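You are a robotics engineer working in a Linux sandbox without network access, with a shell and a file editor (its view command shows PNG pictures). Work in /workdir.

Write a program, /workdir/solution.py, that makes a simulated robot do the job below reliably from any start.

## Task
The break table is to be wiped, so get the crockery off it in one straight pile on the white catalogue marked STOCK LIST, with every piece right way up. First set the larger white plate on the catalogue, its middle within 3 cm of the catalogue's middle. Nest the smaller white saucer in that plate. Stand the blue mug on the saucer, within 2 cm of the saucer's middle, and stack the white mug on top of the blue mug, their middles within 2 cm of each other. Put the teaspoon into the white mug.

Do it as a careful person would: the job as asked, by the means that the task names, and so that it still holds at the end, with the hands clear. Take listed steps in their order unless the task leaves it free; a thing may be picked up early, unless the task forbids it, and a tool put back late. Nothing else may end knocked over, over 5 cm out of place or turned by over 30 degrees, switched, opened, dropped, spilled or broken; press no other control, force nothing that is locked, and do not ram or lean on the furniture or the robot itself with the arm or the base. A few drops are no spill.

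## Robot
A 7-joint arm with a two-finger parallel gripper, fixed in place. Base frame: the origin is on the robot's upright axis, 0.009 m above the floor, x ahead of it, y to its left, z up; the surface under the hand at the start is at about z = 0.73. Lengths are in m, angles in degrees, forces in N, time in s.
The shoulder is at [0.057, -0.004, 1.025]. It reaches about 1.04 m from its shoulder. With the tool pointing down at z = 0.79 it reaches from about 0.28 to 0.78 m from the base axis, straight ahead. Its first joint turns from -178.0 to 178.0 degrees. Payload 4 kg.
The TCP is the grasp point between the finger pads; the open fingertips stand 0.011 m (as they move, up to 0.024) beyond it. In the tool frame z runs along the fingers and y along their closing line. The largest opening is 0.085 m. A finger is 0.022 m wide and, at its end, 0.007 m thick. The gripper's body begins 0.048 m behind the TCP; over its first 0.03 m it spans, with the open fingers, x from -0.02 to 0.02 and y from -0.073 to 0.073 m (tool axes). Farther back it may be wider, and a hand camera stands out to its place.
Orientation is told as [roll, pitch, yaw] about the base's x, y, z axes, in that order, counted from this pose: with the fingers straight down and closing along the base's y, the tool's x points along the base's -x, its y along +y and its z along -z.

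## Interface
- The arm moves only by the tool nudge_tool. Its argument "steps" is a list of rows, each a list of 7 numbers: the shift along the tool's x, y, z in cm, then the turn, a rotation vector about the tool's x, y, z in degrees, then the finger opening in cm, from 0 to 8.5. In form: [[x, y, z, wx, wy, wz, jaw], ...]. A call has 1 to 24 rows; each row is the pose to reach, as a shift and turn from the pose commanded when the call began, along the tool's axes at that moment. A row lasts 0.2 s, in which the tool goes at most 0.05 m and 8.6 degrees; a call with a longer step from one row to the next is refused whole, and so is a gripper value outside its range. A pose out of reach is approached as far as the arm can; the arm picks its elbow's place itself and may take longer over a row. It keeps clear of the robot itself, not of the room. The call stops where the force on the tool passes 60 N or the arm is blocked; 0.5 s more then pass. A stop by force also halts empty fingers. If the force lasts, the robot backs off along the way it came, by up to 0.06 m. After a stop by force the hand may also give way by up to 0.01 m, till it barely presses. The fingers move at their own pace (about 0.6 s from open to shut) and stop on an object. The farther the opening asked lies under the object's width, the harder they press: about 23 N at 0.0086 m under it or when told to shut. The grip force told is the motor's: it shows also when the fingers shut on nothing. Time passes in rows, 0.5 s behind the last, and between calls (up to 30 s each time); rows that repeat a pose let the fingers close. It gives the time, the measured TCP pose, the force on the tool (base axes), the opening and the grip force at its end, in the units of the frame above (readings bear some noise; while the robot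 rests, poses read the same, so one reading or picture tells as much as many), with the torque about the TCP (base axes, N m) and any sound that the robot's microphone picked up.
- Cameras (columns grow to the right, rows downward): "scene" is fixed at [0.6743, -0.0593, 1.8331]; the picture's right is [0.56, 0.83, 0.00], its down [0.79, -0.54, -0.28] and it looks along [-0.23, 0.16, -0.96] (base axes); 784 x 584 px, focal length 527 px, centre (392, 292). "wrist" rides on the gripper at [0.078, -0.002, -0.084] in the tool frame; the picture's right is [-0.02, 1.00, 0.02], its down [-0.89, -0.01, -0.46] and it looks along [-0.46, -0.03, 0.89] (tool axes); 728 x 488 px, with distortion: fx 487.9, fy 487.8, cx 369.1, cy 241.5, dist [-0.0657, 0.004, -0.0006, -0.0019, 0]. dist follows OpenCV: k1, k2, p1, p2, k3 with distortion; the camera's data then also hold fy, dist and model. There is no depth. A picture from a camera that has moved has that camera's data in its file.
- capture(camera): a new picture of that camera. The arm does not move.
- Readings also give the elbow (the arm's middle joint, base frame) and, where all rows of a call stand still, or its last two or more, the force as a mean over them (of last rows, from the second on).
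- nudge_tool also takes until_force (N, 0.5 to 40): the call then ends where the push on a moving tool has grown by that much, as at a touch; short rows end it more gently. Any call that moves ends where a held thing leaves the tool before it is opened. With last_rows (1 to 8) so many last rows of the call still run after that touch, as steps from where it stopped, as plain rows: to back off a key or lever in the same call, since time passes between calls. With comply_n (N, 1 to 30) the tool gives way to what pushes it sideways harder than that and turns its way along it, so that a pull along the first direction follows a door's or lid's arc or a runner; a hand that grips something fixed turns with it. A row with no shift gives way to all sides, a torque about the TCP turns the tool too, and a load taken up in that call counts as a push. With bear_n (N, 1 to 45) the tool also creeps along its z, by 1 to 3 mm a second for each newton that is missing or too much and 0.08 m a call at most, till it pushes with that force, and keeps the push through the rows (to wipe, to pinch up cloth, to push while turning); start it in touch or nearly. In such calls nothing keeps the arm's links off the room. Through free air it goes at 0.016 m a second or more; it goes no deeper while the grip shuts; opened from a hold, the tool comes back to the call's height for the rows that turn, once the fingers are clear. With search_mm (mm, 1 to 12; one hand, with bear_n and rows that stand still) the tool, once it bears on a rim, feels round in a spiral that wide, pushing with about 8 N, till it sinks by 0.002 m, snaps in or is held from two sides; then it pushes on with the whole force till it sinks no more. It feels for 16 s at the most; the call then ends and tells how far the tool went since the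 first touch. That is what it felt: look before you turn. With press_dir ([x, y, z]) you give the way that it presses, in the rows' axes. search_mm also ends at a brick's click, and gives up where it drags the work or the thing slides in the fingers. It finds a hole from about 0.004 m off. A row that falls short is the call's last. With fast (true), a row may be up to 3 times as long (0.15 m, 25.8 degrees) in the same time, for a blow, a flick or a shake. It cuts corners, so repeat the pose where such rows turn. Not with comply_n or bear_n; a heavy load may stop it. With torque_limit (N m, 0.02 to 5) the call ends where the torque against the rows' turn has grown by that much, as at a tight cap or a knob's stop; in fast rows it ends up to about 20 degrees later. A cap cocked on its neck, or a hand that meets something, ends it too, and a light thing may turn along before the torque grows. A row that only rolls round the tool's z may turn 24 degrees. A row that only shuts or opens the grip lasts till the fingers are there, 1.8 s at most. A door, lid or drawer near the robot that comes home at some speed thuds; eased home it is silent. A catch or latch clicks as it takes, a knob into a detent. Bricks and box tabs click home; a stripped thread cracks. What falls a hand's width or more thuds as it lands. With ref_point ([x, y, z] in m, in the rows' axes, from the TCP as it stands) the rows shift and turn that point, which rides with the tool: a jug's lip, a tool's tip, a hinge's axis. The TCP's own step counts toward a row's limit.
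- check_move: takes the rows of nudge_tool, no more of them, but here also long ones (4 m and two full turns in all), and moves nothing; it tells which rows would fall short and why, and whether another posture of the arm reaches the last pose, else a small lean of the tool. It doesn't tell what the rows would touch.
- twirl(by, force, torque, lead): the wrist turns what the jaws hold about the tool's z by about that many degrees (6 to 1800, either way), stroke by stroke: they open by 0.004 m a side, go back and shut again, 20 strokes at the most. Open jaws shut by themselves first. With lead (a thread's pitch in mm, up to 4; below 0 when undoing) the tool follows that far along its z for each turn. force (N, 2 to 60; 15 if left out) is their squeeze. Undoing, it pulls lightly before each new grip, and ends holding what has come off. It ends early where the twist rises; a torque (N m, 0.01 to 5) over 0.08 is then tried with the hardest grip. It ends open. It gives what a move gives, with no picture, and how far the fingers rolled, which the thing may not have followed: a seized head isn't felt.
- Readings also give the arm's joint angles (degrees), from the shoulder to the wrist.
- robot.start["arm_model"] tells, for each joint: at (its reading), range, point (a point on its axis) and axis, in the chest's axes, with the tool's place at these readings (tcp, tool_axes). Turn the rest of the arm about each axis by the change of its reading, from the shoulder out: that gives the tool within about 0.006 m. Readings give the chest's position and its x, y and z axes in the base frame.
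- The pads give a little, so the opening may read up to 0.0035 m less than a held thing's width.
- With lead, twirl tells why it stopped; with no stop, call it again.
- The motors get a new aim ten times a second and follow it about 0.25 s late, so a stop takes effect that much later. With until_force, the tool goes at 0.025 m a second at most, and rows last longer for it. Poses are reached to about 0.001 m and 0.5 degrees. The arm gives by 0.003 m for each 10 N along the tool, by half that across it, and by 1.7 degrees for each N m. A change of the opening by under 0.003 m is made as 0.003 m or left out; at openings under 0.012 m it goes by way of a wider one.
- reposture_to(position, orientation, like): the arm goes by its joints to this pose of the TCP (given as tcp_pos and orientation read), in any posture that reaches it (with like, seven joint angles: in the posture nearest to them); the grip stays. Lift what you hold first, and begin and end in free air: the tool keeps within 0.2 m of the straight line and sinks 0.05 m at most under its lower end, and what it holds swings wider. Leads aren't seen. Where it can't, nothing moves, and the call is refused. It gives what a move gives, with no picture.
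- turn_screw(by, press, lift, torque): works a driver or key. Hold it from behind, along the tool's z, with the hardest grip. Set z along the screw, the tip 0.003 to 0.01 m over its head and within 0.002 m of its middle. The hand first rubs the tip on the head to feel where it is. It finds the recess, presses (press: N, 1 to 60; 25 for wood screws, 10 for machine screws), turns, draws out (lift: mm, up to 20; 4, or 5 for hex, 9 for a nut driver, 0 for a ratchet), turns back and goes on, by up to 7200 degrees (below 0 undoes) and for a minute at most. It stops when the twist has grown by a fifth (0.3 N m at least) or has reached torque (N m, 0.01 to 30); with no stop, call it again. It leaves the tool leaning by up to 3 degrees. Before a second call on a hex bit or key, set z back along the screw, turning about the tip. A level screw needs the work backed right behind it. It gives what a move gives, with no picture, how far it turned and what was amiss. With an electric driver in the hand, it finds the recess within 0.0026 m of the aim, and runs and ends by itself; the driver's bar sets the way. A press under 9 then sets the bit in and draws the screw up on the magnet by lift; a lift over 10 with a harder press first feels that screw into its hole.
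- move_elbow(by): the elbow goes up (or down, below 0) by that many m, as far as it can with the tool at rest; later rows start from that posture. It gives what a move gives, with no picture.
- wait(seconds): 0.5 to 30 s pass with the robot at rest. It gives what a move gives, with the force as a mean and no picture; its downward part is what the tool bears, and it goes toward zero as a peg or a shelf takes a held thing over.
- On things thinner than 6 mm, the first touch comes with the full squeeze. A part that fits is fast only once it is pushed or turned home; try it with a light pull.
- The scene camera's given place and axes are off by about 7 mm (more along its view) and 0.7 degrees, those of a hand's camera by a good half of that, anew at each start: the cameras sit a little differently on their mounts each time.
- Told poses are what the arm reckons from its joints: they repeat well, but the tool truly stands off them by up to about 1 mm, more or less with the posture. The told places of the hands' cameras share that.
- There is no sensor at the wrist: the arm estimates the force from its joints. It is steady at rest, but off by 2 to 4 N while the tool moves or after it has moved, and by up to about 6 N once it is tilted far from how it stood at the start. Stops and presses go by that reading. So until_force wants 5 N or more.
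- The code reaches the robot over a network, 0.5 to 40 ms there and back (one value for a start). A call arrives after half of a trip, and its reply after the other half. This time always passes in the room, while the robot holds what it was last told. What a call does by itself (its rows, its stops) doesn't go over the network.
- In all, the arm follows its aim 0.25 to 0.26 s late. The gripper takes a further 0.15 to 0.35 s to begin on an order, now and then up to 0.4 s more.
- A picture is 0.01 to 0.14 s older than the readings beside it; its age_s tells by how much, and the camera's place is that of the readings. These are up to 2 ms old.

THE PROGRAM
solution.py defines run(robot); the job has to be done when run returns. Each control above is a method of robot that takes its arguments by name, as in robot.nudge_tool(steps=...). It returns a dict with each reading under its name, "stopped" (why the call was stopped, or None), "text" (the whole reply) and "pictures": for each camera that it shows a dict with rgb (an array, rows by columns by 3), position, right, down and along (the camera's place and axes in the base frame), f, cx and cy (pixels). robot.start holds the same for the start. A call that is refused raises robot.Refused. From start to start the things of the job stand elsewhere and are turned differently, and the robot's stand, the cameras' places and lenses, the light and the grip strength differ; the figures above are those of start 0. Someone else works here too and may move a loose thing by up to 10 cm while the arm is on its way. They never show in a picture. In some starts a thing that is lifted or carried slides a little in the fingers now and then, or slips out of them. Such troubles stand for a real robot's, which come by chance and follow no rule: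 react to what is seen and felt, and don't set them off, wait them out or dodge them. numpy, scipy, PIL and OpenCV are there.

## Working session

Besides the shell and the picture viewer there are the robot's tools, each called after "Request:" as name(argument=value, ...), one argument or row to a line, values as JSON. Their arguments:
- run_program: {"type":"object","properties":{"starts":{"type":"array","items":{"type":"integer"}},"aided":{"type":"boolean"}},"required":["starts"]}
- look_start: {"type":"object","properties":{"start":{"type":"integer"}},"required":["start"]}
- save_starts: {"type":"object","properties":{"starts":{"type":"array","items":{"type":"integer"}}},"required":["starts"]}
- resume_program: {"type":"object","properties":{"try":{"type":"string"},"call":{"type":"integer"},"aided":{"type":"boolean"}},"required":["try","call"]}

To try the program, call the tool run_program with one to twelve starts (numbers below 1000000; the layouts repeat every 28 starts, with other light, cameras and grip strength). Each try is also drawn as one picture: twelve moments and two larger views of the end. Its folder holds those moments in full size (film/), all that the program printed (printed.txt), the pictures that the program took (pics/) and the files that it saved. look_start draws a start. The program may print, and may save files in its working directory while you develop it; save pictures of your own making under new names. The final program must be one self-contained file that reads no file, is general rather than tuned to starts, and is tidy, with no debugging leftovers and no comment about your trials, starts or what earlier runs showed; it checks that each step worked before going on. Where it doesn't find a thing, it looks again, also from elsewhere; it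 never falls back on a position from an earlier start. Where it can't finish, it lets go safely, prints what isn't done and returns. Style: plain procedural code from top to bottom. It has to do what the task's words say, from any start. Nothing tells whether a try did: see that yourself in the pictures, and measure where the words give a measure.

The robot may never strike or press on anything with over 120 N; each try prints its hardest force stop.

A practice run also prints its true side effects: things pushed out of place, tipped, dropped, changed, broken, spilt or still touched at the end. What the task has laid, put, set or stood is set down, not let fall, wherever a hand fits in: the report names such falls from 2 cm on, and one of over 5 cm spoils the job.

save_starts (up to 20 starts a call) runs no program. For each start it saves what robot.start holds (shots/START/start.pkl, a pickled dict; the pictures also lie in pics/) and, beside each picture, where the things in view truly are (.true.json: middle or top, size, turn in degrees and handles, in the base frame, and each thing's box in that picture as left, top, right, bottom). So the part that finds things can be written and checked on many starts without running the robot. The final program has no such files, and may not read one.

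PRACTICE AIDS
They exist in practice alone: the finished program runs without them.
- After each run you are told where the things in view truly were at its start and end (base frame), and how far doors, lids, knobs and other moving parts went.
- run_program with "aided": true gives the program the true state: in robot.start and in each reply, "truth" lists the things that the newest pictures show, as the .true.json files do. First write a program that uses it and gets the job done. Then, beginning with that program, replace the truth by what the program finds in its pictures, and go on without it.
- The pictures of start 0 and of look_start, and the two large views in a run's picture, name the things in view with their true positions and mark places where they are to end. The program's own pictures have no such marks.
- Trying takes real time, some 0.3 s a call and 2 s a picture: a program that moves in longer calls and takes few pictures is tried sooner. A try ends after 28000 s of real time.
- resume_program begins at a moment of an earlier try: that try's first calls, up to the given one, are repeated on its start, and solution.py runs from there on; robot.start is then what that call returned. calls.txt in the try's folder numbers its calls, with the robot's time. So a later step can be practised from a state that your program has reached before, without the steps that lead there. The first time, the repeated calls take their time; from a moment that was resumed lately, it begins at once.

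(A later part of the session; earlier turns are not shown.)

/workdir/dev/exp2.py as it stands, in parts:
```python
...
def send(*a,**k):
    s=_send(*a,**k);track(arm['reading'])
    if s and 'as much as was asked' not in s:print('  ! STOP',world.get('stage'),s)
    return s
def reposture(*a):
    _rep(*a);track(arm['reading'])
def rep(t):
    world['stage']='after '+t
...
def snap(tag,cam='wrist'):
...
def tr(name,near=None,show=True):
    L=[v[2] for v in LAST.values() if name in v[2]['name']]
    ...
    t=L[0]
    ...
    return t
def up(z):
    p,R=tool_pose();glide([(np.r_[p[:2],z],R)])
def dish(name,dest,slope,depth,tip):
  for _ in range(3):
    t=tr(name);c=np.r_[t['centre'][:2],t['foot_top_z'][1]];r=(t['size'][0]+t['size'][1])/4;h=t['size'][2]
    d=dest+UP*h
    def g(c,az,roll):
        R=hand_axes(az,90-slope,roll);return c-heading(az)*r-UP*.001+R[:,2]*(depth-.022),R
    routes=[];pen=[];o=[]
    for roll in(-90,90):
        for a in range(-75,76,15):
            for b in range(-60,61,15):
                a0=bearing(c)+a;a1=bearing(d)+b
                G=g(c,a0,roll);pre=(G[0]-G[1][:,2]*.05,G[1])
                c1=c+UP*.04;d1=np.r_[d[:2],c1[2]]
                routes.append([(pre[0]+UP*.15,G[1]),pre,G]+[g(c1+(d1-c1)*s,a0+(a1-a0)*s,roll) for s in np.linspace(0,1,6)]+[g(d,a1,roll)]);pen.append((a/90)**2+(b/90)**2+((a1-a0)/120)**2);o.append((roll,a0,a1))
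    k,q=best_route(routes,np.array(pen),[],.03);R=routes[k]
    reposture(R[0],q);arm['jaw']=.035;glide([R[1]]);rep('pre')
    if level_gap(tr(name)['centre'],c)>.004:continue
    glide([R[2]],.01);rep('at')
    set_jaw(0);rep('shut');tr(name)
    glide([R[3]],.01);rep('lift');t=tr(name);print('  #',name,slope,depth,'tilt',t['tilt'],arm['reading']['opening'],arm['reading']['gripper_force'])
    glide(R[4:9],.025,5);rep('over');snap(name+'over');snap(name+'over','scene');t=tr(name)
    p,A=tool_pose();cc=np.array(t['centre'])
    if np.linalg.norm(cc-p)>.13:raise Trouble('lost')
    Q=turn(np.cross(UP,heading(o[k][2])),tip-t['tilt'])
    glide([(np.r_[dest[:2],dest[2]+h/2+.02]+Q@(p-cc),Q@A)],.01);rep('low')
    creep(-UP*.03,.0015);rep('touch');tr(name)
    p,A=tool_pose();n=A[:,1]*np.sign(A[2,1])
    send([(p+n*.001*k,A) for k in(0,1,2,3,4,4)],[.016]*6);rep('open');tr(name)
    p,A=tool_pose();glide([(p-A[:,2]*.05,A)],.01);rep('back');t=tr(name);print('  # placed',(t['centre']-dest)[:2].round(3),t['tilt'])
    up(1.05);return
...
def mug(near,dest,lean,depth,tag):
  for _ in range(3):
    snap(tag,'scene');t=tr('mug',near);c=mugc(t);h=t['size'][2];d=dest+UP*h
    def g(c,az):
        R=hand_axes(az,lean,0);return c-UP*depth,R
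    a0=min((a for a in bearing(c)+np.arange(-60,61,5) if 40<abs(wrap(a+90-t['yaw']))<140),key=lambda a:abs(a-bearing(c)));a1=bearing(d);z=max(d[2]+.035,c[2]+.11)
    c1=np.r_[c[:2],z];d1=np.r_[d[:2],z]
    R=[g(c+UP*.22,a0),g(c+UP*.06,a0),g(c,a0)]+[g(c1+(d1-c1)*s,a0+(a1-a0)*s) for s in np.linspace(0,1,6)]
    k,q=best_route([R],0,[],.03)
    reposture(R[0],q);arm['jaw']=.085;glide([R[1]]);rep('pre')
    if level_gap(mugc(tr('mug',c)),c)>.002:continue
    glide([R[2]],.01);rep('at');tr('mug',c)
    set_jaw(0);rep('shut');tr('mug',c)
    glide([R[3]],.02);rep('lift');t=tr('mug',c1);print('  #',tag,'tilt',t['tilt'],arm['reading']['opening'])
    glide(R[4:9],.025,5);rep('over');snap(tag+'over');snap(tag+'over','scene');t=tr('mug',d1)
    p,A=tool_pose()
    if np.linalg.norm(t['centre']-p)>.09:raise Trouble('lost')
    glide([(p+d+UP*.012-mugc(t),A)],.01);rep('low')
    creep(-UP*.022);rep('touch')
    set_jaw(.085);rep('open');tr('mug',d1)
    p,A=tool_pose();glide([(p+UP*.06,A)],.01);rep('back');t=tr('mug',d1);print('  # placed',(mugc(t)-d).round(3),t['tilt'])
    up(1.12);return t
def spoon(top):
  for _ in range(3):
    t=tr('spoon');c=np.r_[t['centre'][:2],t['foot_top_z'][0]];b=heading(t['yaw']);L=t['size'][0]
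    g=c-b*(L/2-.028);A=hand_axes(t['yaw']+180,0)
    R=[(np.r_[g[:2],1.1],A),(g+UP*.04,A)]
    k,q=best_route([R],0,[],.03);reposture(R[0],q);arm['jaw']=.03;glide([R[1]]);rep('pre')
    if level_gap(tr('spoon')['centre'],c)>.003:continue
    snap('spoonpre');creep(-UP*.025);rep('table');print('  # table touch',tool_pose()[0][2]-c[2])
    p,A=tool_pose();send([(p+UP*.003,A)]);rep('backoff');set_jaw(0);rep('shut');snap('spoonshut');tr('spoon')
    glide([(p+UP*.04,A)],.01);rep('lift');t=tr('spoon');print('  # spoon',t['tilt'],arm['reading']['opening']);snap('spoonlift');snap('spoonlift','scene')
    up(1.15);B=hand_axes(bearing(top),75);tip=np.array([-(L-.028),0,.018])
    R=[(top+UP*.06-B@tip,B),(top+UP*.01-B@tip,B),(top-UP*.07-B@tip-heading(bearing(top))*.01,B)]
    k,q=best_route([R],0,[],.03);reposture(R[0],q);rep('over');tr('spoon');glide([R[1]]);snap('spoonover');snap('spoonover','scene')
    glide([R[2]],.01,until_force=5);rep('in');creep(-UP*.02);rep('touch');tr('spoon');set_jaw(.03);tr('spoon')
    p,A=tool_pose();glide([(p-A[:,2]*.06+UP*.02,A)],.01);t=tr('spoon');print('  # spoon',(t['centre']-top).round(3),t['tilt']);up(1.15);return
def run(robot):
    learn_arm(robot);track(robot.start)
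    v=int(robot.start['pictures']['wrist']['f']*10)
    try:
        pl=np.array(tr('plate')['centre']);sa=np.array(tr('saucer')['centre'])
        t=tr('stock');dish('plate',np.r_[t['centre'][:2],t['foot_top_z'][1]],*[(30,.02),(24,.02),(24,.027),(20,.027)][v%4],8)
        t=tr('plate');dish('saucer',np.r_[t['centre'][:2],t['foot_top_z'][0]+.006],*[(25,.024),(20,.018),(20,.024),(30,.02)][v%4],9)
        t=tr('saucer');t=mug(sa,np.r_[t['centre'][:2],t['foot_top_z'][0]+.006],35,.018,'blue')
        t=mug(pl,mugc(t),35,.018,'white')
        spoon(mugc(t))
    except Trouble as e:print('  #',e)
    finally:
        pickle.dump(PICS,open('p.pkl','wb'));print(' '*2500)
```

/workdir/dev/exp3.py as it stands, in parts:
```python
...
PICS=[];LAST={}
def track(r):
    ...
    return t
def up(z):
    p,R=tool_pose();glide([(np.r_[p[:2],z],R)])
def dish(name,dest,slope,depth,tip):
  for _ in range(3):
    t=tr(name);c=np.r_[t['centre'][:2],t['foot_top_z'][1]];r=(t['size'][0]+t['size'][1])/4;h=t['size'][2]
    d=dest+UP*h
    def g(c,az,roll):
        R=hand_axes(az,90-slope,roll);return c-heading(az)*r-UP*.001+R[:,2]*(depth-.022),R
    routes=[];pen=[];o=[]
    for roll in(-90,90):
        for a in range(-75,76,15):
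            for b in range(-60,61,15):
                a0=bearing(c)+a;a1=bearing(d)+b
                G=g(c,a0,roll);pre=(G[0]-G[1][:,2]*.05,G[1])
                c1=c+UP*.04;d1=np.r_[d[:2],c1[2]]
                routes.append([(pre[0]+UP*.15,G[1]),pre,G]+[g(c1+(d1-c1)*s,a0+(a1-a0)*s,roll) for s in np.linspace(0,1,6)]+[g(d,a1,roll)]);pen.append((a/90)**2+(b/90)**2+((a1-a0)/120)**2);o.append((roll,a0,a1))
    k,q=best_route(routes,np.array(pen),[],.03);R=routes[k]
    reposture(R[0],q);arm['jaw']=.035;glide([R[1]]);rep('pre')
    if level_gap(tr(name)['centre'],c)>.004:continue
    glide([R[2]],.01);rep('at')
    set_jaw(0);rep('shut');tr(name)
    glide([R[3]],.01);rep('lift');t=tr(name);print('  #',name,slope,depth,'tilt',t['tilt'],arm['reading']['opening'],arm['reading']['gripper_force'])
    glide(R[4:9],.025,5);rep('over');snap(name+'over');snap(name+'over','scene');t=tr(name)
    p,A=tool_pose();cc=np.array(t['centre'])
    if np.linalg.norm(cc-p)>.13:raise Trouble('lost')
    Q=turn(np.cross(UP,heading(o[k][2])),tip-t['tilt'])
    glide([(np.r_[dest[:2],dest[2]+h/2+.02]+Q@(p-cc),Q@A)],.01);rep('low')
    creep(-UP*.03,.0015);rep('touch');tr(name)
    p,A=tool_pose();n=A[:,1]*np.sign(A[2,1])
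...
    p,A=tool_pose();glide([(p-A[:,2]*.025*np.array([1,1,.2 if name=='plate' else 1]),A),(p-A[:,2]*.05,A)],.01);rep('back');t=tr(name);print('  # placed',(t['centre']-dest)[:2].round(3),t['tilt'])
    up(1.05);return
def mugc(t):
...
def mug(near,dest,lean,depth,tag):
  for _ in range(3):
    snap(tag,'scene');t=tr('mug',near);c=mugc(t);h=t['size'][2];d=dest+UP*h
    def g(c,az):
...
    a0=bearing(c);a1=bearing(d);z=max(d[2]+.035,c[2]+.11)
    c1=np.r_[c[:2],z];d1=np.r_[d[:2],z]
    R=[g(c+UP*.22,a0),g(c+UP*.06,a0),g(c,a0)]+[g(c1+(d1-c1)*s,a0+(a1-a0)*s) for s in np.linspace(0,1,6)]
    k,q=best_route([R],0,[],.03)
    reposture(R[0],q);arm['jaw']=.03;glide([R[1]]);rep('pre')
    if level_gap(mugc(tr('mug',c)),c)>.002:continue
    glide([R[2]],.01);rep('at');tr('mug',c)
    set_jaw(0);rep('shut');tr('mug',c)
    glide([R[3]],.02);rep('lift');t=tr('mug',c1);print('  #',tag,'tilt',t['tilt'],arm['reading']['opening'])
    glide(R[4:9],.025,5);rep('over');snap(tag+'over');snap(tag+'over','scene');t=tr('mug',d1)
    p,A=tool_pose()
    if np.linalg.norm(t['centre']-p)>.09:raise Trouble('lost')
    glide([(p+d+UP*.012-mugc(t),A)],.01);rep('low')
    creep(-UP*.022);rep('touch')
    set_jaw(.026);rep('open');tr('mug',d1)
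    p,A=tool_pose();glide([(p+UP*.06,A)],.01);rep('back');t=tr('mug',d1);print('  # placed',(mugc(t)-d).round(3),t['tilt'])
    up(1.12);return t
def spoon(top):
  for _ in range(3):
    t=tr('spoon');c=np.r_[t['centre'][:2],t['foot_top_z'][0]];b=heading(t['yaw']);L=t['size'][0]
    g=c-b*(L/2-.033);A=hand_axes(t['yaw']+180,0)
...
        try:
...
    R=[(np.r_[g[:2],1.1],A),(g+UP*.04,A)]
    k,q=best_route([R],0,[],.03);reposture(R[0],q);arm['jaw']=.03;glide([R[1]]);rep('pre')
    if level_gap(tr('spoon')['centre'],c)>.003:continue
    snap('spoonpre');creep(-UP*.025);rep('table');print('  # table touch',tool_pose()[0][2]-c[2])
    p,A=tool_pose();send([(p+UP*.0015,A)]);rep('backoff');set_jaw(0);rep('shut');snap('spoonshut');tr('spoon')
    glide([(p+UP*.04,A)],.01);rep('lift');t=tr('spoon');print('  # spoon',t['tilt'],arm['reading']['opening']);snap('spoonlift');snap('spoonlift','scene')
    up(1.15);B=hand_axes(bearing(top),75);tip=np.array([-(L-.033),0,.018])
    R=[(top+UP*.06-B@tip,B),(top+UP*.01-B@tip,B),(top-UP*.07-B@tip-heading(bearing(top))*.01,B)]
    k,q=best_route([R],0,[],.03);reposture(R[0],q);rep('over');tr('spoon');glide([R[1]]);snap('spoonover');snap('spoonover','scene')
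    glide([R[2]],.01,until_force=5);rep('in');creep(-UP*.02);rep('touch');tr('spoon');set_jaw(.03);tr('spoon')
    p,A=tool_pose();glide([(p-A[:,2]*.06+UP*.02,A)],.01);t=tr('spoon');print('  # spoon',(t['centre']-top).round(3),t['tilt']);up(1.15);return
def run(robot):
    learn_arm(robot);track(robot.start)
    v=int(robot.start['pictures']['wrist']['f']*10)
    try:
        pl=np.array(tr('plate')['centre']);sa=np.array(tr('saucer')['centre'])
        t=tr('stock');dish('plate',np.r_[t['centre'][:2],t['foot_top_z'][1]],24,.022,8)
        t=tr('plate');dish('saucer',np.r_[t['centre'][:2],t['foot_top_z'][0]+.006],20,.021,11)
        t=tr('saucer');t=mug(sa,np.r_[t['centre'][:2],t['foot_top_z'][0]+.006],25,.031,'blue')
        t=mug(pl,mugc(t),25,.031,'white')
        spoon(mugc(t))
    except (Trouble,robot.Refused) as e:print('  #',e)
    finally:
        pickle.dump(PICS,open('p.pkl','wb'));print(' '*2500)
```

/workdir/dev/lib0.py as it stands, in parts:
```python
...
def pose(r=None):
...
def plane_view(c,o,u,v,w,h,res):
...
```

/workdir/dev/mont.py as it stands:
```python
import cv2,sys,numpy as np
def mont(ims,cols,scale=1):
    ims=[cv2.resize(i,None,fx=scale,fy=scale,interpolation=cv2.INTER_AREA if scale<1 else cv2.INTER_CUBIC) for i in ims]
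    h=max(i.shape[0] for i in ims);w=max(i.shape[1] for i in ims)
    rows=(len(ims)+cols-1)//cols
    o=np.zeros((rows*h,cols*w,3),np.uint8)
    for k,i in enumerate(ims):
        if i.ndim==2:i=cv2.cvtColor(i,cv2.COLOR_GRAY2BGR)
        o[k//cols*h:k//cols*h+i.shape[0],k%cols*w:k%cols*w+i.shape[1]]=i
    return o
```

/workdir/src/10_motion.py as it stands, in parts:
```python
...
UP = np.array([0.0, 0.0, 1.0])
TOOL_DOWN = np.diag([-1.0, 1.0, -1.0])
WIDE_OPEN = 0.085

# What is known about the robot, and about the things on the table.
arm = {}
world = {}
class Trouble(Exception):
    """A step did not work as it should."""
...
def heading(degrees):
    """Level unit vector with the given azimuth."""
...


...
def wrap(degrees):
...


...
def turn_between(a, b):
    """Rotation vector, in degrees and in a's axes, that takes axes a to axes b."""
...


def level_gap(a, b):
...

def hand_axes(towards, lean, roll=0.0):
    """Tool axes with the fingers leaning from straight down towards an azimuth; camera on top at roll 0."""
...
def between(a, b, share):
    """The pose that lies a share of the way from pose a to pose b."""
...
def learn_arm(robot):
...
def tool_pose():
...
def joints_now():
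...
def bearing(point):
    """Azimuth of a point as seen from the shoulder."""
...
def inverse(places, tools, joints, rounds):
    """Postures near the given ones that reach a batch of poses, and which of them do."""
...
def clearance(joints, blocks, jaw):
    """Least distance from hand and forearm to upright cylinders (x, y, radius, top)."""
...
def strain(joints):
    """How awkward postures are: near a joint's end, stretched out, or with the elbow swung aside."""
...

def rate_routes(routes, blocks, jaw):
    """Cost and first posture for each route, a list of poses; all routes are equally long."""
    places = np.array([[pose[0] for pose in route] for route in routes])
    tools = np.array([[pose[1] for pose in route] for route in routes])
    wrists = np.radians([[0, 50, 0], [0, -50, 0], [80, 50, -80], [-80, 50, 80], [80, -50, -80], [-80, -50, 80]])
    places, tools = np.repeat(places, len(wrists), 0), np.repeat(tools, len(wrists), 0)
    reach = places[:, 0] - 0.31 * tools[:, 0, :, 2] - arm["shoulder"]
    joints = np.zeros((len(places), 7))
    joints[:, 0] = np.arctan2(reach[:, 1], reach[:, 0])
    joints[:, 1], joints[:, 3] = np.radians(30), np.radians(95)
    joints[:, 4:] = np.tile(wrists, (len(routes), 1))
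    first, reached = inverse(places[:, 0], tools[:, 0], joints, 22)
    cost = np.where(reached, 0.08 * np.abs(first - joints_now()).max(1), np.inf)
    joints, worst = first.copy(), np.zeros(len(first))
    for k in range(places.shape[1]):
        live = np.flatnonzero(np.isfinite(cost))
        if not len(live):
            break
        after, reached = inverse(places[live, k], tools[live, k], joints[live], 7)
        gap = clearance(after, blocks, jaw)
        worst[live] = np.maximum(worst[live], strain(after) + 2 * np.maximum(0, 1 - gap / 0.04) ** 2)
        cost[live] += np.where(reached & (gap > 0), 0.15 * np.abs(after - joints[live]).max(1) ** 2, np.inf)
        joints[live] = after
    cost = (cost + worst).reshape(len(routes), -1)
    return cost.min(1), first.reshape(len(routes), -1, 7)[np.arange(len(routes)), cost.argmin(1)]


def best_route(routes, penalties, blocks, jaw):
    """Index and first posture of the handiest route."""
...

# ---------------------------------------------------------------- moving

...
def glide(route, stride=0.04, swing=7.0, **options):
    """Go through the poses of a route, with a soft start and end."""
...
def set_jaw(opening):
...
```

View /workdir/dev/a.png

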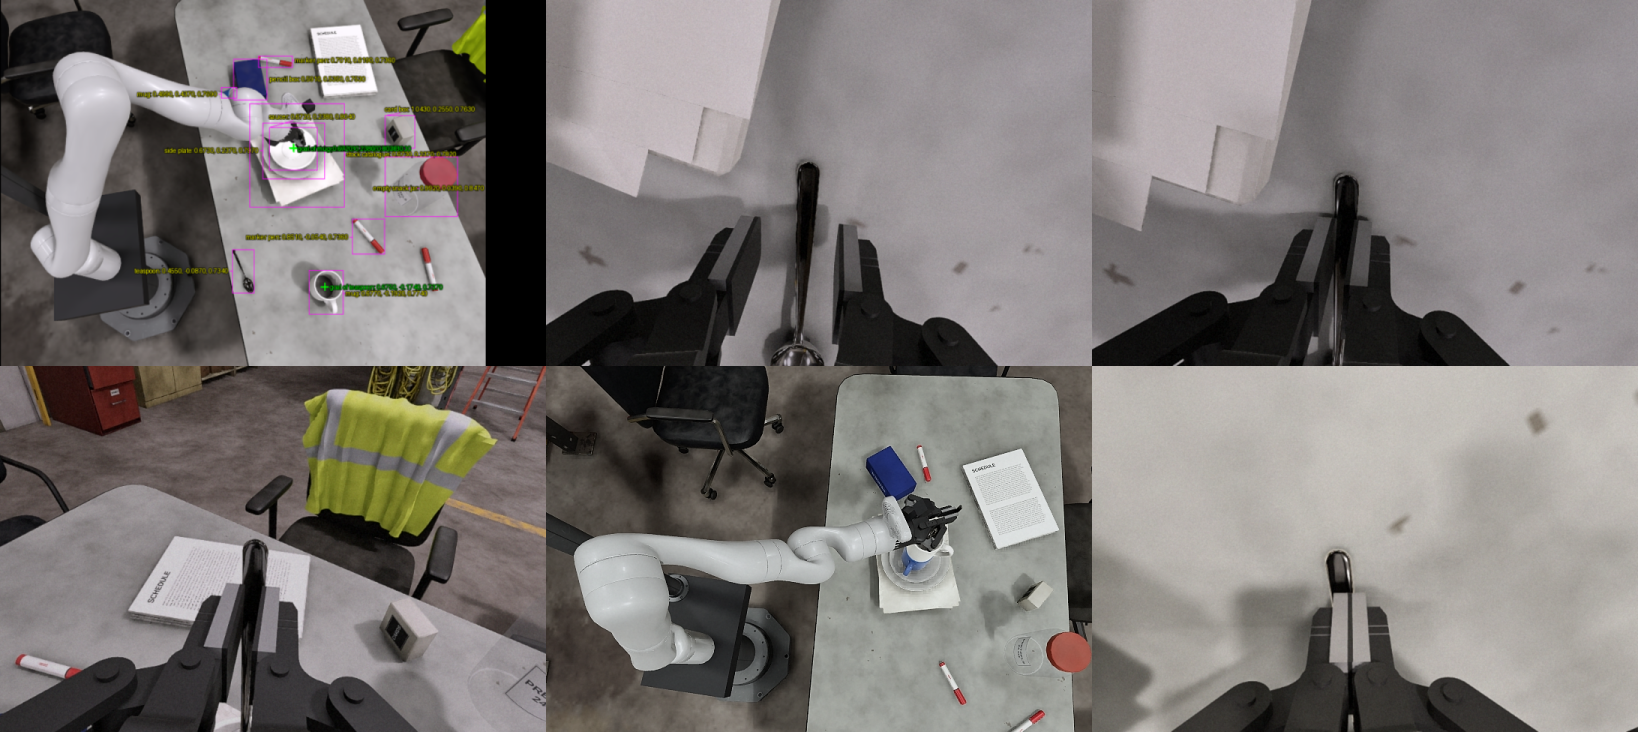

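```bash
cd /workdir; python3 - <<'E'
s=open('dev/exp2.py').read()
s=s.replace("R=hand_axes(az,lean,0);return c-UP*depth,R","R=hand_axes(az,lean,0);return c+heading(az+90)*(t['size'][1]/2-.002)-UP*(depth-.023*np.cos(np.radians(lean)))-heading(az)*.003,R")
s=s.replace("a0=min((a for a in bearing(c)+np.arange(-60,61,5) if 40<abs(wrap(a+90-t['yaw']))<140),key=lambda a:abs(a-bearing(c)))","a0=bearing(c)")
s=s.replace("arm['jaw']=.085;glide","arm['jaw']=.03;glide").replace("set_jaw(.085)","set_jaw(.026)").replace("35,.018,","25,.031,")
s=s.replace("*[(30,.02),(24,.02),(24,.027),(20,.027)][v%4],8)","24,.022,8)").replace("*[(25,.024),(20,.018),(20,.024),(30,.02)][v%4],9)","20,.021,11)")
s=s.replace("send([(p+n*.001*k,A) for k in(0,1,2,3,4,4)],[.016]*6);rep('open');tr(name)",
"low=(p+A[:,2]*.024-n*.011)[2]-dest[2];drop=max(0,low-.002)*(name=='plate');send([(p+n*.001*k-UP*drop*k/4,A) for k in(0,1,2,3,4,4)],[.016]*6);rep('open');print('  # low',round(low,4),'tilt',tr(name)['tilt'])")
s=s.replace("glide([(p-A[:,2]*.05,A)],.01);rep('back')","glide([(p-A[:,2]*.025*np.array([1,1,.2 if name=='plate' else 1]),A),(p-A[:,2]*.05,A)],.01);rep('back')")
s=s.replace("g=c-b*(L/2-.028)","g=c-b*(L/2-.033)").replace("-(L-.028)","-(L-.033)").replace("send([(p+UP*.003,A)])","send([(p+UP*.0015,A)])")
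s=s.replace("    R=[(np.r_[g[:2],1.1],A),(g+UP*.04,A)]","""    if abs(t['yaw']+76)<3:
        V=hand_axes(t['yaw']+90,55,90);cp=c-heading(t['yaw']+90)*.09+UP*.05+V[:,0]*-.03
        try:
            R=[(cp+UP*.25,V),(cp,V)];k,q=best_route([R],0,[],.0);arm['jaw']=0;reposture(R[0],q);glide([R[1]]);snap('side');up(1.1)
        except Trouble:pass
    R=[(np.r_[g[:2],1.1],A),(g+UP*.04,A)]""")
s=s.replace("except Trouble as e:print","except (Trouble,robot.Refused) as e:print")
open('dev/exp3.py','w').write(s)
E
cat src/10_motion.py dev/exp3.py > solution.py; cat > dev/ev.sh <<'E'
for d in $(ls -dv runs/$1_*); do echo; echo -n "${d##*/}: "; grep -E '^  [!#]' $d/printed.txt | tr -s ' ' | grep -v 'after low\|after open\|after touch' | sed 's/; the commanded.*//; s/0\./\./g' | head -30 | tr '\n' ';' | cut -c1-900; done
E
```

```text
(no output)
```

Request:
run_program(
  starts=[3,7,9,10,11,12],
  aided=true,
)

```text
start 3: the program ran to its end; ended at 174 s after 74 calls; force stops 0; side effects: none; picture: runs/007_start3/film.png
truly, at the start (base frame, m): side plate middle [0.675, -0.174, 0.83], turned -85.0 degrees; stock catalogue middle [0.673, 0.237, 0.781], turned -77.0 degrees; saucer middle [0.432, 0.47, 0.828], turned -85.0 degrees; mug middle [0.433, 0.452, 0.774], turned -85.0 degrees; mug middle [0.677, -0.192, 0.774], turned -85.0 degrees; teaspoon middle [0.455, -0.087, 0.734], turned -76.0 degrees
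truly, at the end (base frame, m): side plate middle [0.675, 0.237, 0.797], turned -48.0 degrees; stock catalogue middle [0.673, 0.237, 0.782], turned -77.0 degrees; saucer middle [0.675, 0.237, 0.803], turned -117.0 degrees; mug middle [0.673, 0.224, 0.846], turned -106.0 degrees; mug middle [0.689, 0.228, 0.935], turned -48.0 degrees; teaspoon middle [0.696, 0.248, 0.957], turned -159.0 degrees

start 7: the program ran to its end; ended at 20 s after 8 calls; force stops 0; side effects: side plate was dropped, not set down; side plate was let fall 10 cm into its place; picture: runs/007_start7/film.png
truly, at the start (base frame, m): side plate middle [0.679, -0.355, 0.818], turned -91.0 degrees; stock catalogue middle [0.719, 0.052, 0.769], turned -83.0 degrees; saucer middle [0.505, 0.307, 0.816], turned -91.0 degrees; mug middle [0.504, 0.29, 0.762], turned -91.0 degrees; teaspoon middle [0.557, -0.234, 0.723], turned -104.0 degrees
truly, at the end (base frame, m): side plate middle [0.696, -0.141, 0.759], turned -92.0 degrees; stock catalogue middle [0.72, 0.053, 0.768], turned -83.0 degrees; saucer middle [0.505, 0.307, 0.816], turned -91.0 degrees; mug middle [0.504, 0.29, 0.762], turned -91.0 degrees; mug middle [0.679, -0.372, 0.762], turned -91.0 degrees; teaspoon middle [0.557, -0.234, 0.723], turned -104.0 degrees; marker pen middle [0.843, -0.305, 0.724], turned -21.0 degrees; empty snack jar middle [0.994, -0.168, 0.846], turned -104.0 degrees; pencil box middle [0.65, 0.368, 0.742], turned -52.0 degrees

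start 9: the program ran to its end; ended at 157 s after 74 calls; force stops 0; side effects: none; picture: runs/007_start9/film.png
truly, at the start (base frame, m): side plate middle [0.732, -0.359, 0.835], turned -85.0 degrees; stock catalogue middle [0.734, 0.056, 0.786], turned -77.0 degrees; saucer middle [0.493, 0.293, 0.833], turned -86.0 degrees; mug middle [0.494, 0.275, 0.779], turned -85.0 degrees; mug middle [0.733, -0.376, 0.779], turned -85.0 degrees; teaspoon middle [0.549, -0.013, 0.739], turned 139.0 degrees
truly, at the end (base frame, m): side plate middle [0.736, 0.055, 0.803], turned -83.0 degrees; stock catalogue middle [0.733, 0.055, 0.787], turned -77.0 degrees; saucer middle [0.738, 0.054, 0.809], turned -100.0 degrees; mug middle [0.736, 0.04, 0.852], turned -112.0 degrees; mug middle [0.752, 0.042, 0.942], turned -55.0 degrees; teaspoon middle [0.761, 0.057, 0.966], turned -174.0 degrees

start 10: the program ran to its end; ended at 169 s after 74 calls; force stops 0; side effects: none; picture: runs/007_start10/film.png
truly, at the start (base frame, m): side plate middle [0.678, -0.089, 0.835], turned -92.0 degrees; stock catalogue middle [0.73, 0.329, 0.784], turned -84.0 degrees; saucer middle [0.516, 0.598, 0.833], turned -92.0 degrees; mug middle [0.515, 0.581, 0.777], turned -92.0 degrees; mug middle [0.677, -0.107, 0.777], turned -92.0 degrees; teaspoon middle [0.47, -0.075, 0.737], turned 92.0 degrees
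truly, at the end (base frame, m): side plate middle [0.731, 0.331, 0.802], turned -71.0 degrees; stock catalogue middle [0.73, 0.33, 0.786], turned -84.0 degrees; saucer middle [0.733, 0.331, 0.808], turned -104.0 degrees; mug middle [0.725, 0.316, 0.851], turned -120.0 degrees; mug middle [0.744, 0.316, 0.943], turned -57.0 degrees; teaspoon middle [0.45, -0.083, 0.737], turned 112.0 degrees

start 11: the program ran to its end; ended at 132 s after 60 calls; force stops 0; side effects: none; picture: runs/007_start11/film.png
truly, at the start (base frame, m): side plate middle [0.707, -0.073, 0.824], turned -86.0 degrees; stock catalogue middle [0.71, 0.34, 0.774], turned -78.0 degrees; saucer middle [0.471, 0.577, 0.822], turned -85.0 degrees; mug middle [0.472, 0.56, 0.767], turned -86.0 degrees; mug middle [0.709, -0.091, 0.767], turned -86.0 degrees; teaspoon middle [0.704, 0.084, 0.728], turned -90.0 degrees
truly, at the end (base frame, m): side plate middle [0.711, 0.34, 0.791], turned -52.0 degrees; stock catalogue middle [0.71, 0.34, 0.776], turned -78.0 degrees; saucer middle [0.712, 0.34, 0.797], turned -99.0 degrees; mug middle [0.706, 0.324, 0.84], turned -106.0 degrees; mug middle [0.723, 0.327, 0.93], turned -50.0 degrees; teaspoon middle [0.704, 0.084, 0.728], turned -90.0 degrees; pencil box middle [0.648, 0.599, 0.748], turned 121.0 degrees

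start 12: the program ran to its end; ended at 179 s after 80 calls; force stops 0; side effects: none; picture: runs/007_start12/film.png
truly, at the start (base frame, m): side plate middle [0.643, -0.117, 0.859], turned -92.0 degrees; stock catalogue middle [0.691, 0.313, 0.807], turned -84.0 degrees; saucer middle [0.468, 0.586, 0.857], turned -92.0 degrees; mug middle [0.468, 0.568, 0.8], turned -92.0 degrees; mug middle [0.642, -0.135, 0.8], turned -92.0 degrees; teaspoon middle [0.473, 0.238, 0.758], turned 8.0 degrees
truly, at the end (base frame, m): side plate middle [0.692, 0.314, 0.825], turned -86.0 degrees; stock catalogue middle [0.691, 0.313, 0.808], turned -84.0 degrees; saucer middle [0.692, 0.315, 0.831], turned -122.0 degrees; mug middle [0.692, 0.303, 0.876], turned -106.0 degrees; mug middle [0.708, 0.306, 0.97], turned -53.0 degrees; teaspoon middle [0.714, 0.333, 0.995], turned -140.0 degrees
```

```bash
cd /workdir; n=$(ls runs | tail -1 | cut -c1-3); bash dev/ev.sh $n
```

```text
007_start3:  # plate 24 .022 tilt 2 .0048 37.6; # low .0104 tilt 1; # placed [.002 . ] 0; # saucer 20 .021 tilt 1 .0032 34.8; # low .0058 tilt 2; # placed [. .] 0; # blue tilt 0 .0084; # placed [ .003 .004 -.001] 0; # white tilt 1 .0084; # placed [-.001 . -.003] 1; # table touch .023700000000000054; # spoon 2 .0084; # spoon [ .019 .007 -.025] 66;

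007_start7:  ! 16.3 after shut side plate world [ .003 -.005 .035] hand [-.002 . .005] yaw -91.0 -92.0 tilt 0 1; # plate 24 .022 tilt 1 .004 35.5; ! 19.5 after lift side plate world [ .014 .219 -.094] hand [-.072 -.079 .061] yaw -92.0 -92.0 tilt 1 32; ! STOP after lift stopped in row 14: the held thing left the tool; # lost;

007_start9:  # plate 24 .022 tilt 2 .0048 35.0; # low .0117 tilt 0; # placed [ .002 -.001] 0; # saucer 20 .021 tilt 1 .0032 32.9; # low .0072 tilt 2; # placed [ .002 -.001] 0; # blue tilt 1 .0083; # placed [.005 .002 . ] 0; # white tilt 1 .0083; # placed [-.001 . .002] 5; # table touch .023299999999999987; # spoon 1 .0083; ! 147.1 after over teaspoon world [-.008 -.002 -.076] hand [ .004 -. .001] yaw -176.0 -174.0 tilt 77 77; # spoon [ .019 .001 -.027] 71;

007_start10:  # plate 24 .022 tilt 2 .0047 22.3; ! 21.5 after lift side plate world [ .049 .415 -.001] hand [ . .001 -.003] yaw -92.0 -71.0 tilt 2 3; # low .0134 tilt 1; # placed [.001 .001] 0; # saucer 20 .021 tilt 2 .0031 19.8; # low .0048 tilt 0; # placed [.002 .001] 0; # blue tilt 1 .0086; # placed [.001 .001 . ] 0; # white tilt 1 .0086; # placed [ . -. -.002] 2; # table touch .0232; ! 143.3 after shut teaspoon world [-.02 -.008 . ] hand [.009 .021 .038] yaw 93.0 112.0 tilt 7 2; ! STOP after shut stopped in row 7: the held thing left the tool; # spoon 2 .0; # spoon [-.284 -.414 -.255] 5;

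007_start11:  ! 14.4 after shut side plate world [ .001 -.002 .035] hand [ . -.005 .005] yaw -86.0 -86.0 tilt 0 4; # plate 24 .022 tilt 4 .005 19.2; # low .0019 tilt 0; # placed [.001 . ] 0; # saucer 20 .021 tilt 2 .0033 16.9; # low .0071 tilt 1; # placed [.001 . ] 0; ! 72.2 after back mug0 world [.03 .055 . ] hand [ .123 -.009 -.12 ] yaw -86.0 -84.0 tilt 0 0; ! 74.7 after pre mug0 world [.018 .031 . ] hand [-.092 .005 .134] yaw -84.0 -81.0 tilt 0 0; # blue tilt 1 .0083; # placed [-.001 .001 . ] 0; # white tilt 1 .0083; # placed [ . -.001 -.003] 1; # no free way for the arm;

007_start12:  ! 2.8 after shut side plate world [.002 . .026] hand [ .001 -.012 .006] yaw -92.0 -92.0 tilt 0 9; # plate 24 .022 tilt 9 .0063 21.1; ! 25.3 after lift side plate world [.049 .43 .001] hand [-.002 .003 . ] yaw -92.0 -85.0 tilt 9 6; # low .0057 tilt 0; # placed [.001 .001] 0; # saucer 20 .021 tilt 2 .0033 17.2; ! 54.3 after lift saucer world [ .226 -.271 -.001] hand [ . -. .004] yaw -92.0 -121.0 tilt 2 2; # low .0082 tilt 0; # placed [. .001] 0; ! 74.8 after back mug0 world [ .022 -.04 . ] hand [ .049 .042 -.154] yaw -92.0 -92.0 tilt 0 0; ! 76.7 after pre mug0 world [ .006 -.011 . ] hand [-.052 -.031 .154] yaw -92.0 -92.0 tilt 0 0; ! 89.4 after shut mug0 world [.003 .003 .105] hand [.003 .001 .007] yaw -9.0 -88.0 tilt 0 8; # blue tilt 8 .0073; # placed [.004 .006 .001] 0; # white tilt 1 .0083; # placed [ .001 -. -.002] 2; # table touch .023399999999999976; # spoon 0 .0089; # spoon [ .017 
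```

```bash
cd /workdir; python3 - <<'E'
import sys,json;sys.path.insert(0,'dev')
from mont import *
from lib0 import *
P=pickle.load(open('runs/007_start3/p.pkl','rb'))
print([p['tag'] for p in P if p['tag']=='side'])
o=[]
for s in range(28):
    T={t['name']:t for t in json.load(open(f'shots/{s}/pics/000_scene.true.json'))['things']}
    sp=T['teaspoon'];ca=T['stock catalogue'];a=np.radians(sp['yaw']);b=np.array([np.cos(a),np.sin(a)]);a=np.radians(ca['yaw']);U=np.array([[np.cos(a),np.sin(a)],[-np.sin(a),np.cos(a)]])
    g=np.array(sp['centre'][:2])-b*.035;d=np.abs(U@(g-ca['centre'][:2]))-np.array(ca['size'][:2])/2
    o.append((round(float(np.linalg.norm(np.maximum(d,0))),3),s))
print(sorted(o)[:10])
E
for s in 10 9 3; do grep -A7 '^table' runs/007_start$s/printed.txt | cut -c1-130|grep -v '#'; done
```

```text
[]
[(0.041, 4), (0.045, 14), (0.054, 1), (0.067, 8), (0.067, 9), (0.068, 11), (0.072, 6), (0.089, 21), (0.09, 26), (0.094, 20)]
table 139.0 [0.4725, -0.1134, 0.7532] F [-0.7, -3.5, 2.0] o 0.0296 0.0 True 
backoff 139.7 [0.4722, -0.1136, 0.7541] F [-0.5, -3.3, 1.1] o 0.0296 0.0 False 
shut 141.6 [0.4722, -0.1137, 0.7545] F [-0.5, -3.4, 2.1] o 0.009 23.3 False 
    spoon [0.47, -0.075, 0.737] 93.0 tilt 7 [0.728, 0.745]
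  ! 143.3 after shut teaspoon world [-0.02  -0.008  0.   ] hand [0.009 0.021 0.038] yaw 93.0 112.0 tilt 7 2
  ! STOP after shut stopped in row 7: the held thing left the tool; the commanded pose is now the measured one
lift 143.3 [0.4725, -0.1125, 0.7923] F [0.0, -0.5, -2.1] o 0.0 19.3 True 
table 127.5 [0.5743, -0.036, 0.7553] F [-1.0, 1.5, 2.1] o 0.0304 0.1 True 
backoff 128.2 [0.5746, -0.0362, 0.7566] F [-1.0, 1.5, 2.3] o 0.0304 0.1 False 
shut 129.7 [0.5746, -0.0362, 0.7566] F [-0.9, 1.4, 2.3] o 0.0083 36.9 False 
    spoon [0.549, -0.013, 0.739] 139.0 tilt 1 [0.732, 0.746]
lift 131.6 [0.5746, -0.0359, 0.7959] F [0.8, 0.2, 0.8] o 0.0083 36.6 False 
    spoon [0.549, -0.013, 0.778] 139.0 tilt 1 [0.771, 0.785]
table 140.8 [0.4459, -0.0537, 0.7507] F [-0.9, -0.7, 0.7] o 0.03 0.5 True 
backoff 141.5 [0.4459, -0.0538, 0.7518] F [-1.0, -0.4, -0.4] o 0.03 0.1 False 
shut 143.0 [0.446, -0.0538, 0.7518] F [-1.1, -0.3, -0.4] o 0.0084 39.4 False 
    spoon [0.455, -0.087, 0.734] -76.0 tilt 1 [0.727, 0.741]
lift 145.0 [0.4468, -0.054, 0.7914] F [-0.1, -0.9, -1.4] o 0.0084 39.6 False 
    spoon [0.455, -0.087, 0.774] -76.0 tilt 2 [0.766, 0.781]
```

```bash
cd /workdir; python3 - <<'E'
s=open('dev/exp3.py').read()
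s=s[:s.index('def run(')]+'''
def run(robot):
    learn_arm(robot);track(robot.start);t=tr('spoon');c=np.r_[t['centre'][:2],t['foot_top_z'][0]]
    V=hand_axes(-10,68,-90);cp=c+np.array([-.085,.0,.055])
    R=[(cp+UP*.25,V),(cp,V)];k,q=best_route([R],0,[],.0);arm['jaw']=0.05;reposture(R[0],q);glide([R[1]]);snap('side');rep('x')
    print(robot.check_move(steps=[[0,0,30,0,0,0,5],[0,0,80,0,0,0,5]]))
    pickle.dump(PICS,open('p.pkl','wb'))
'''
open('dev/exp4.py','w').write(s)
E
cat src/10_motion.py dev/exp4.py > solution.py
```

```text
(no output)
```

Request:
run_program(
  starts=[11],
  aided=true,
)

```text
start 11: the program ran to its end; ended at 16 s after 4 calls; force stops 0; side effects: none; picture: runs/008_start11/film.png
truly, at the start (base frame, m): side plate middle [0.707, -0.073, 0.824], turned -86.0 degrees; stock catalogue middle [0.71, 0.34, 0.774], turned -78.0 degrees; saucer middle [0.471, 0.577, 0.822], turned -85.0 degrees; mug middle [0.472, 0.56, 0.767], turned -86.0 degrees; mug middle [0.709, -0.091, 0.767], turned -86.0 degrees; teaspoon middle [0.704, 0.084, 0.728], turned -90.0 degrees
truly, at the end (base frame, m): side plate middle [0.707, -0.073, 0.824], turned -86.0 degrees; stock catalogue middle [0.71, 0.34, 0.774], turned -78.0 degrees; saucer middle [0.471, 0.577, 0.822], turned -85.0 degrees; mug middle [0.472, 0.56, 0.767], turned -86.0 degrees; mug middle [0.709, -0.091, 0.767], turned -86.0 degrees; teaspoon middle [0.704, 0.084, 0.728], turned -90.0 degrees; marker pen middle [0.826, 0.041, 0.729], turned -47.0 degrees; empty snack jar middle [1.007, 0.054, 0.846], turned -99.0 degrees
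    spoon [0.704, 0.084, 0.728] -90.0 tilt 0 [0.721, 0.735]
x 16.4 [0.6178, 0.0838, 0.7753] F [0.4, 0.9, 1.8] o 0.0502 0.0 False 
{'stopped': None, 'text': 'would fall short: row 2 (row 2: joint 4 at its end (1 is at the shoulder); short by 0.368 m and 0.0 degrees; no clear posture reaches the last pose from here)', 'would fall short': 'row 2 (row 2: joint 4 at its end (1 is at the shoulder); short by 0.368 m and 0.0 degrees; no clear posture reaches the last pose from here)', 'truth': [{'name': 'side plate', 'centre': [0.707, -0.073, 0.824], 'size': [0.196, 0.193, 0.02], 'yaw': -86.0, 'tilt': 0, 'foot_top_z': [0.814, 0.834]}, {'name': 'stock catalogue', 'centre': [0.71, 0.34, 0.774], 'size': [0.294, 0.216, 0.012], 'yaw': -78.0, 'tilt': 0, 'foot_top_z': [0.767, 0.782]}, {'name': 'saucer', 'centre': [0.471, 0.577, 0.822], 'size': [0.147, 0.145, 0.02], 'yaw': -85.0, 'tilt': 1, 'foot_top_z': [0.811, 0.833]}, {'name': 'mug', 'centre': [0.472, 0.56, 0.767], 'size': [0.114, 0.076, 0.093], 'yaw': -86.0, 'tilt': 0, 'foot_top_z': [0.721, 0.814], 'handles': [[0.476, 0.507, 0.775]]}, {'name': 'mug', 'centre': [0.709, -0.091, 0.767], 'size': [0.114, 0.076, 0.093], 'yaw': -86.0, 'tilt': 0, 'foot_top_z': [0.721, 0.814], 'handles': [[0.713, -0.143, 0.775]]}, {'name': 'teaspoon', 'centre': [0.704, 0.084, 0.728], 'size': [0.137, 0.028, 0.014], 'yaw': -90.0, 'tilt': 0, 'foot_top_z': [0.721, 0.735], 'handles': [[0.704, 0.103, 0.727]]}, {'name': 'marker pen', 'centre': [0.826, 0.041, 0.729], 'size': [0.128, 0.019, 0.017], 'yaw': -47.0, 'tilt': 0, 'foot_top_z': [0.721, 0.738]}, {'name': 'empty snack jar', 'centre': [1.007, 0.054, 0.846], 'size': [0.126, 0.126, 0.251], 'yaw': -99.0, 'tilt': 0, 'foot_top_z': [0.721, 0.972]}], 'pictures': {}}
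```

```bash
cd /workdir; python3 - <<'E'
import sys,json,glob;sys.path.insert(0,'dev')
from mont import *
from lib0 import *
P=pickle.load(open(sorted(glob.glob('runs/*'))[-1]+'/p.pkl','rb'));cam=P[0]['cam'];print(cam['position'])
im=plane_view(cam,np.array([.704,.084,.731]),np.array([0,-1.,0]),-UP,800,280,.00025)[:,:,::-1].copy()
for i in range(0,800,40):im[::4,i]=(0,255,255) if i==400 else (0,0,255)
for i in range(20,280,40):im[i,::4]=(0,255,255) if i==180 else (0,0,255)
cv2.imwrite('dev/a.png',im)
E
```

```text
[0.5526 0.1779 0.8046]
```

View /workdir/dev/a.png

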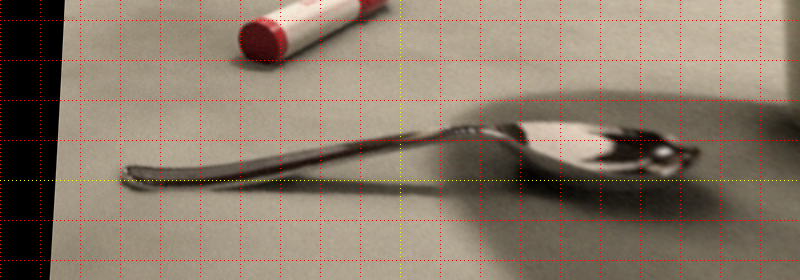

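```bash
cd /workdir
python3 - <<'E'
s=open('src/10_motion.py').read()
a=s.index('def rate_routes');b=s.index('# ---------------------------------------------------------------- moving')
s=s[:a]+'''def follow(joints, places, tools, blocks, jaw):
    """Lead postures along routes in thought: the cost of each route, and its last posture."""
    joints, cost, worst = joints.copy(), np.zeros(len(joints)), np.zeros(len(joints))
    for k in range(places.shape[1]):
        live = np.flatnonzero(np.isfinite(cost))
        if not len(live):
            break
        after, reached = inverse(places[live, k], tools[live, k], joints[live], 7)
        gap = clearance(after, blocks, jaw)
        worst[live] = np.maximum(worst[live], strain(after) + 2 * np.maximum(0, 1 - gap / 0.025) ** 2)
        cost[live] += np.where(reached & (gap > 0), 0.3 * np.abs(after - joints[live]).max(1) ** 2, np.inf)
        joints[live] = after
    return cost + worst, joints


def best_route(routes, penalties, blocks, jaw):
    """Index and first posture of the handiest of some equally long lists of poses."""
    wrists = np.radians([[0, 50, 0], [0, -50, 0], [80, 50, -80], [-80, 50, 80], [80, -50, -80], [-80, -50, 80],
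                         [0, 60, 140], [0, 60, -140]])
    owner = np.repeat(np.arange(len(routes)), len(wrists))
    places = np.array([[pose[0] for pose in route] for route in routes])[owner]
    tools = np.array([[pose[1] for pose in route] for route in routes])[owner]
    reach = places[:, 0] - WRIST_TO_TCP * tools[:, 0, :, 2] - arm["shoulder"]
    joints = np.zeros((len(owner), 7))
    joints[:, 0] = np.arctan2(reach[:, 1], reach[:, 0])
    joints[:, 1], joints[:, 3] = np.radians(30), np.radians(95)
    joints[:, 4:] = np.tile(wrists, (len(routes), 1))
    joints, reached = inverse(places[:, 0], tools[:, 0], joints, 20)
    cost = np.full(len(owner), np.inf)
    cost[reached] = follow(joints[reached], places[reached], tools[reached], blocks, jaw)[0]
    cost += np.asarray(penalties, float)[owner] + 0.05 * np.abs(joints - joints_now()).max(1)
    best = int(np.argmin(cost))
    if not np.isfinite(cost[best]):
        raise Trouble("no free way for the arm")
    return int(owner[best]), joints[best]


'''+s[b:]
s=s.replace("WIDE_OPEN = 0.085\n","WIDE_OPEN = 0.085\nWRIST_TO_TCP = 0.31\nTCP_TO_TIP = 0.0235\n")
s+='''

def way_is_free(route, blocks, posture=None):
    """Whether the arm can glide along a route from where it is, ending near the given posture."""
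    route, poses = [tool_pose()] + route, []
    for a, b in zip(route, route[1:]):
        count = 1 + int(max(np.linalg.norm(b[0] - a[0]) / 0.04, np.linalg.norm(turn_between(a[1], b[1])) / 12))
        poses += [between(a, b, (k + 1) / count) for k in range(count)]
    places, tools = np.array([[pose[0] for pose in poses]]), np.array([[pose[1] for pose in poses]])
    tips = places[0, :-1] + TCP_TO_TIP * tools[0, :-1, :, 2]
    if any(level_gap(tip, block) < block[2] + 0.02 and tip[2] < block[3] + 0.015 for tip in tips for block in blocks):
        return False
    cost, last = follow(joints_now()[None], places, tools, blocks, arm["jaw"])
    if posture is None:
        return cost[0] < 5
    allowed = 2.5 + strain(np.array([joints_now(), posture])).max()
    return cost[0] < allowed and np.abs(last[0] - posture).max() < np.radians(35)


def aloft(pose):
    """A pose above the given one, higher than all on the table and well within reach."""
    place = np.r_[pose[0][:2], max(pose[0][2], world["table"] + 0.39)]
    reach = place - WRIST_TO_TCP * pose[1][:, 2] - arm["shoulder"]
    out = np.hypot(reach[0], reach[1])
    place[:2] += reach[:2] / out * (np.clip(out, 0.3, np.sqrt(max(0.67 ** 2 - reach[2] ** 2, 0.1))) - out)
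    return place, pose[1]


def travel(pose, posture, blocks):
    """Bring the tool to a pose through free air: straight if possible, else over the top."""
    for route in ([pose], [aloft(tool_pose()), aloft(pose), pose]):
        if way_is_free(route, blocks, posture):
            glide(route, 0.045, 8.0)
            if has_reached(pose) and np.abs(joints_now() - posture).max() < np.radians(50):
                return
            break
    glide([aloft(tool_pose())], 0.045)
    high = aloft(pose)
    for share in np.linspace(0.2, 1, 5):
        place, axes = between(pose, high, share)
        posture = inverse(place[None], axes[None], posture[None], 8)[0][0]
    try:
        reposture(high, posture)
    except arm["robot"].Refused:
        towards = bearing((tool_pose()[0] + high[0]) / 2)
        middle = np.r_[(arm["shoulder"] + 0.45 * heading(towards))[:2], world["table"] + 0.42]
        reposture((middle, hand_axes(towards, 15)), np.radians([towards, 5, 0, 85, 0, 75, 0]))
        reposture(high, posture)
    stopped = glide([pose])
    if stopped or not has_reached(pose):
        raise Trouble(f"the arm did not get where it should ({stopped})")


def has_reached(pose):
    place, axes = tool_pose()
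    return np.linalg.norm(place - pose[0]) < 0.008 and np.linalg.norm(turn_between(axes, pose[1])) < 3
'''
open('src/10_motion.py','w').write(s)

s=open('dev/exp3.py').read()
s=s.replace("def up(z):",'''def look(tag,c,d,lean,roll=0,side=0):
    w=arm['robot'].start['pictures']['wrist'];off=np.array([.078,0,-.083])+d*np.array([-np.sin(.35),0,np.cos(.35)])
    routes=[];pen=[]
    for dl in(0,8,16,-8):
        for da in(0,-20,20,-40,40,-60,60):
            A=hand_axes(bearing(c)+side+da,lean+dl,roll);routes.append([(c-A@off,A)]);pen.append((dl/15)**2+(da/50)**2)
    B=[(0,0,9,world['table']+.1)]+[(*v[0][:2],.08,v[2]['foot_top_z'][1]) for v in LAST.values()]
    k,q=best_route(routes,pen,B,.085);arm['jaw']=.085;travel(routes[k][0],q,B);snap(tag)
def up(z):''')
s=s.replace("best_route([R],0,","best_route([R],[0],")
s=s.replace("        t=tr('stock');dish(","""        world['table']=tr('spoon')['foot_top_z'][0];ca=np.array(tr('stock')['centre'])
        look('P0',pl,.36,25);look('P0',pl,.28,45,90);look('P0',pl,.28,45,-90);look('S0',sa,.28,25);look('S0',sa,.25,55);snap('S0','scene');look('C0',ca,.3,25);look('C0',ca,.28,58)
        t=tr('stock');dish(""")
s=s.replace("        t=tr('plate');dish(","        look('P1',ca,.33,25);look('P1',ca,.28,55);t=tr('plate');dish(")
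s=s.replace("        t=tr('saucer');t=mug(","        look('S1',ca,.3,25);look('S1',ca,.28,55);look('B0',sa,.25,25);look('B0',sa,.22,52);t=tr('saucer');t=mug(")
s=s.replace("        t=mug(pl,","        look('B1',mugc(t),.2,28);look('B1',mugc(t),.2,55);look('W0',pl,.25,25);look('W0',pl,.22,52);t=mug(pl,")
s=s.replace("        spoon(mugc(t))","        look('W1',mugc(t),.2,30);look('W1',mugc(t),.2,55);sp=np.array(tr('spoon')['centre']);look('T0',sp,.3,20);look('T0',sp,.25,45);spoon(mugc(t));look('T1',mugc(t),.24,35);look('T1',mugc(t),.24,60)")
s=s.replace("glide([R[1]]);rep('pre')","glide([R[1]]);rep('pre');snap('pre')")
s=s.replace("24,.022,8)","24,.028,8)").replace("20,.021,11)","20,.026,11)").replace("(L/2-.033)","(L/2-.043)").replace("-(L-.033)","-(L-.043)").replace("bearing(top),75)","bearing(top),67)").replace("abs(t['yaw']+76)<3","False")
open('dev/exp5.py','w').write(s)
E
cat src/10_motion.py dev/exp5.py > solution.py
```

```text
(no output)
```

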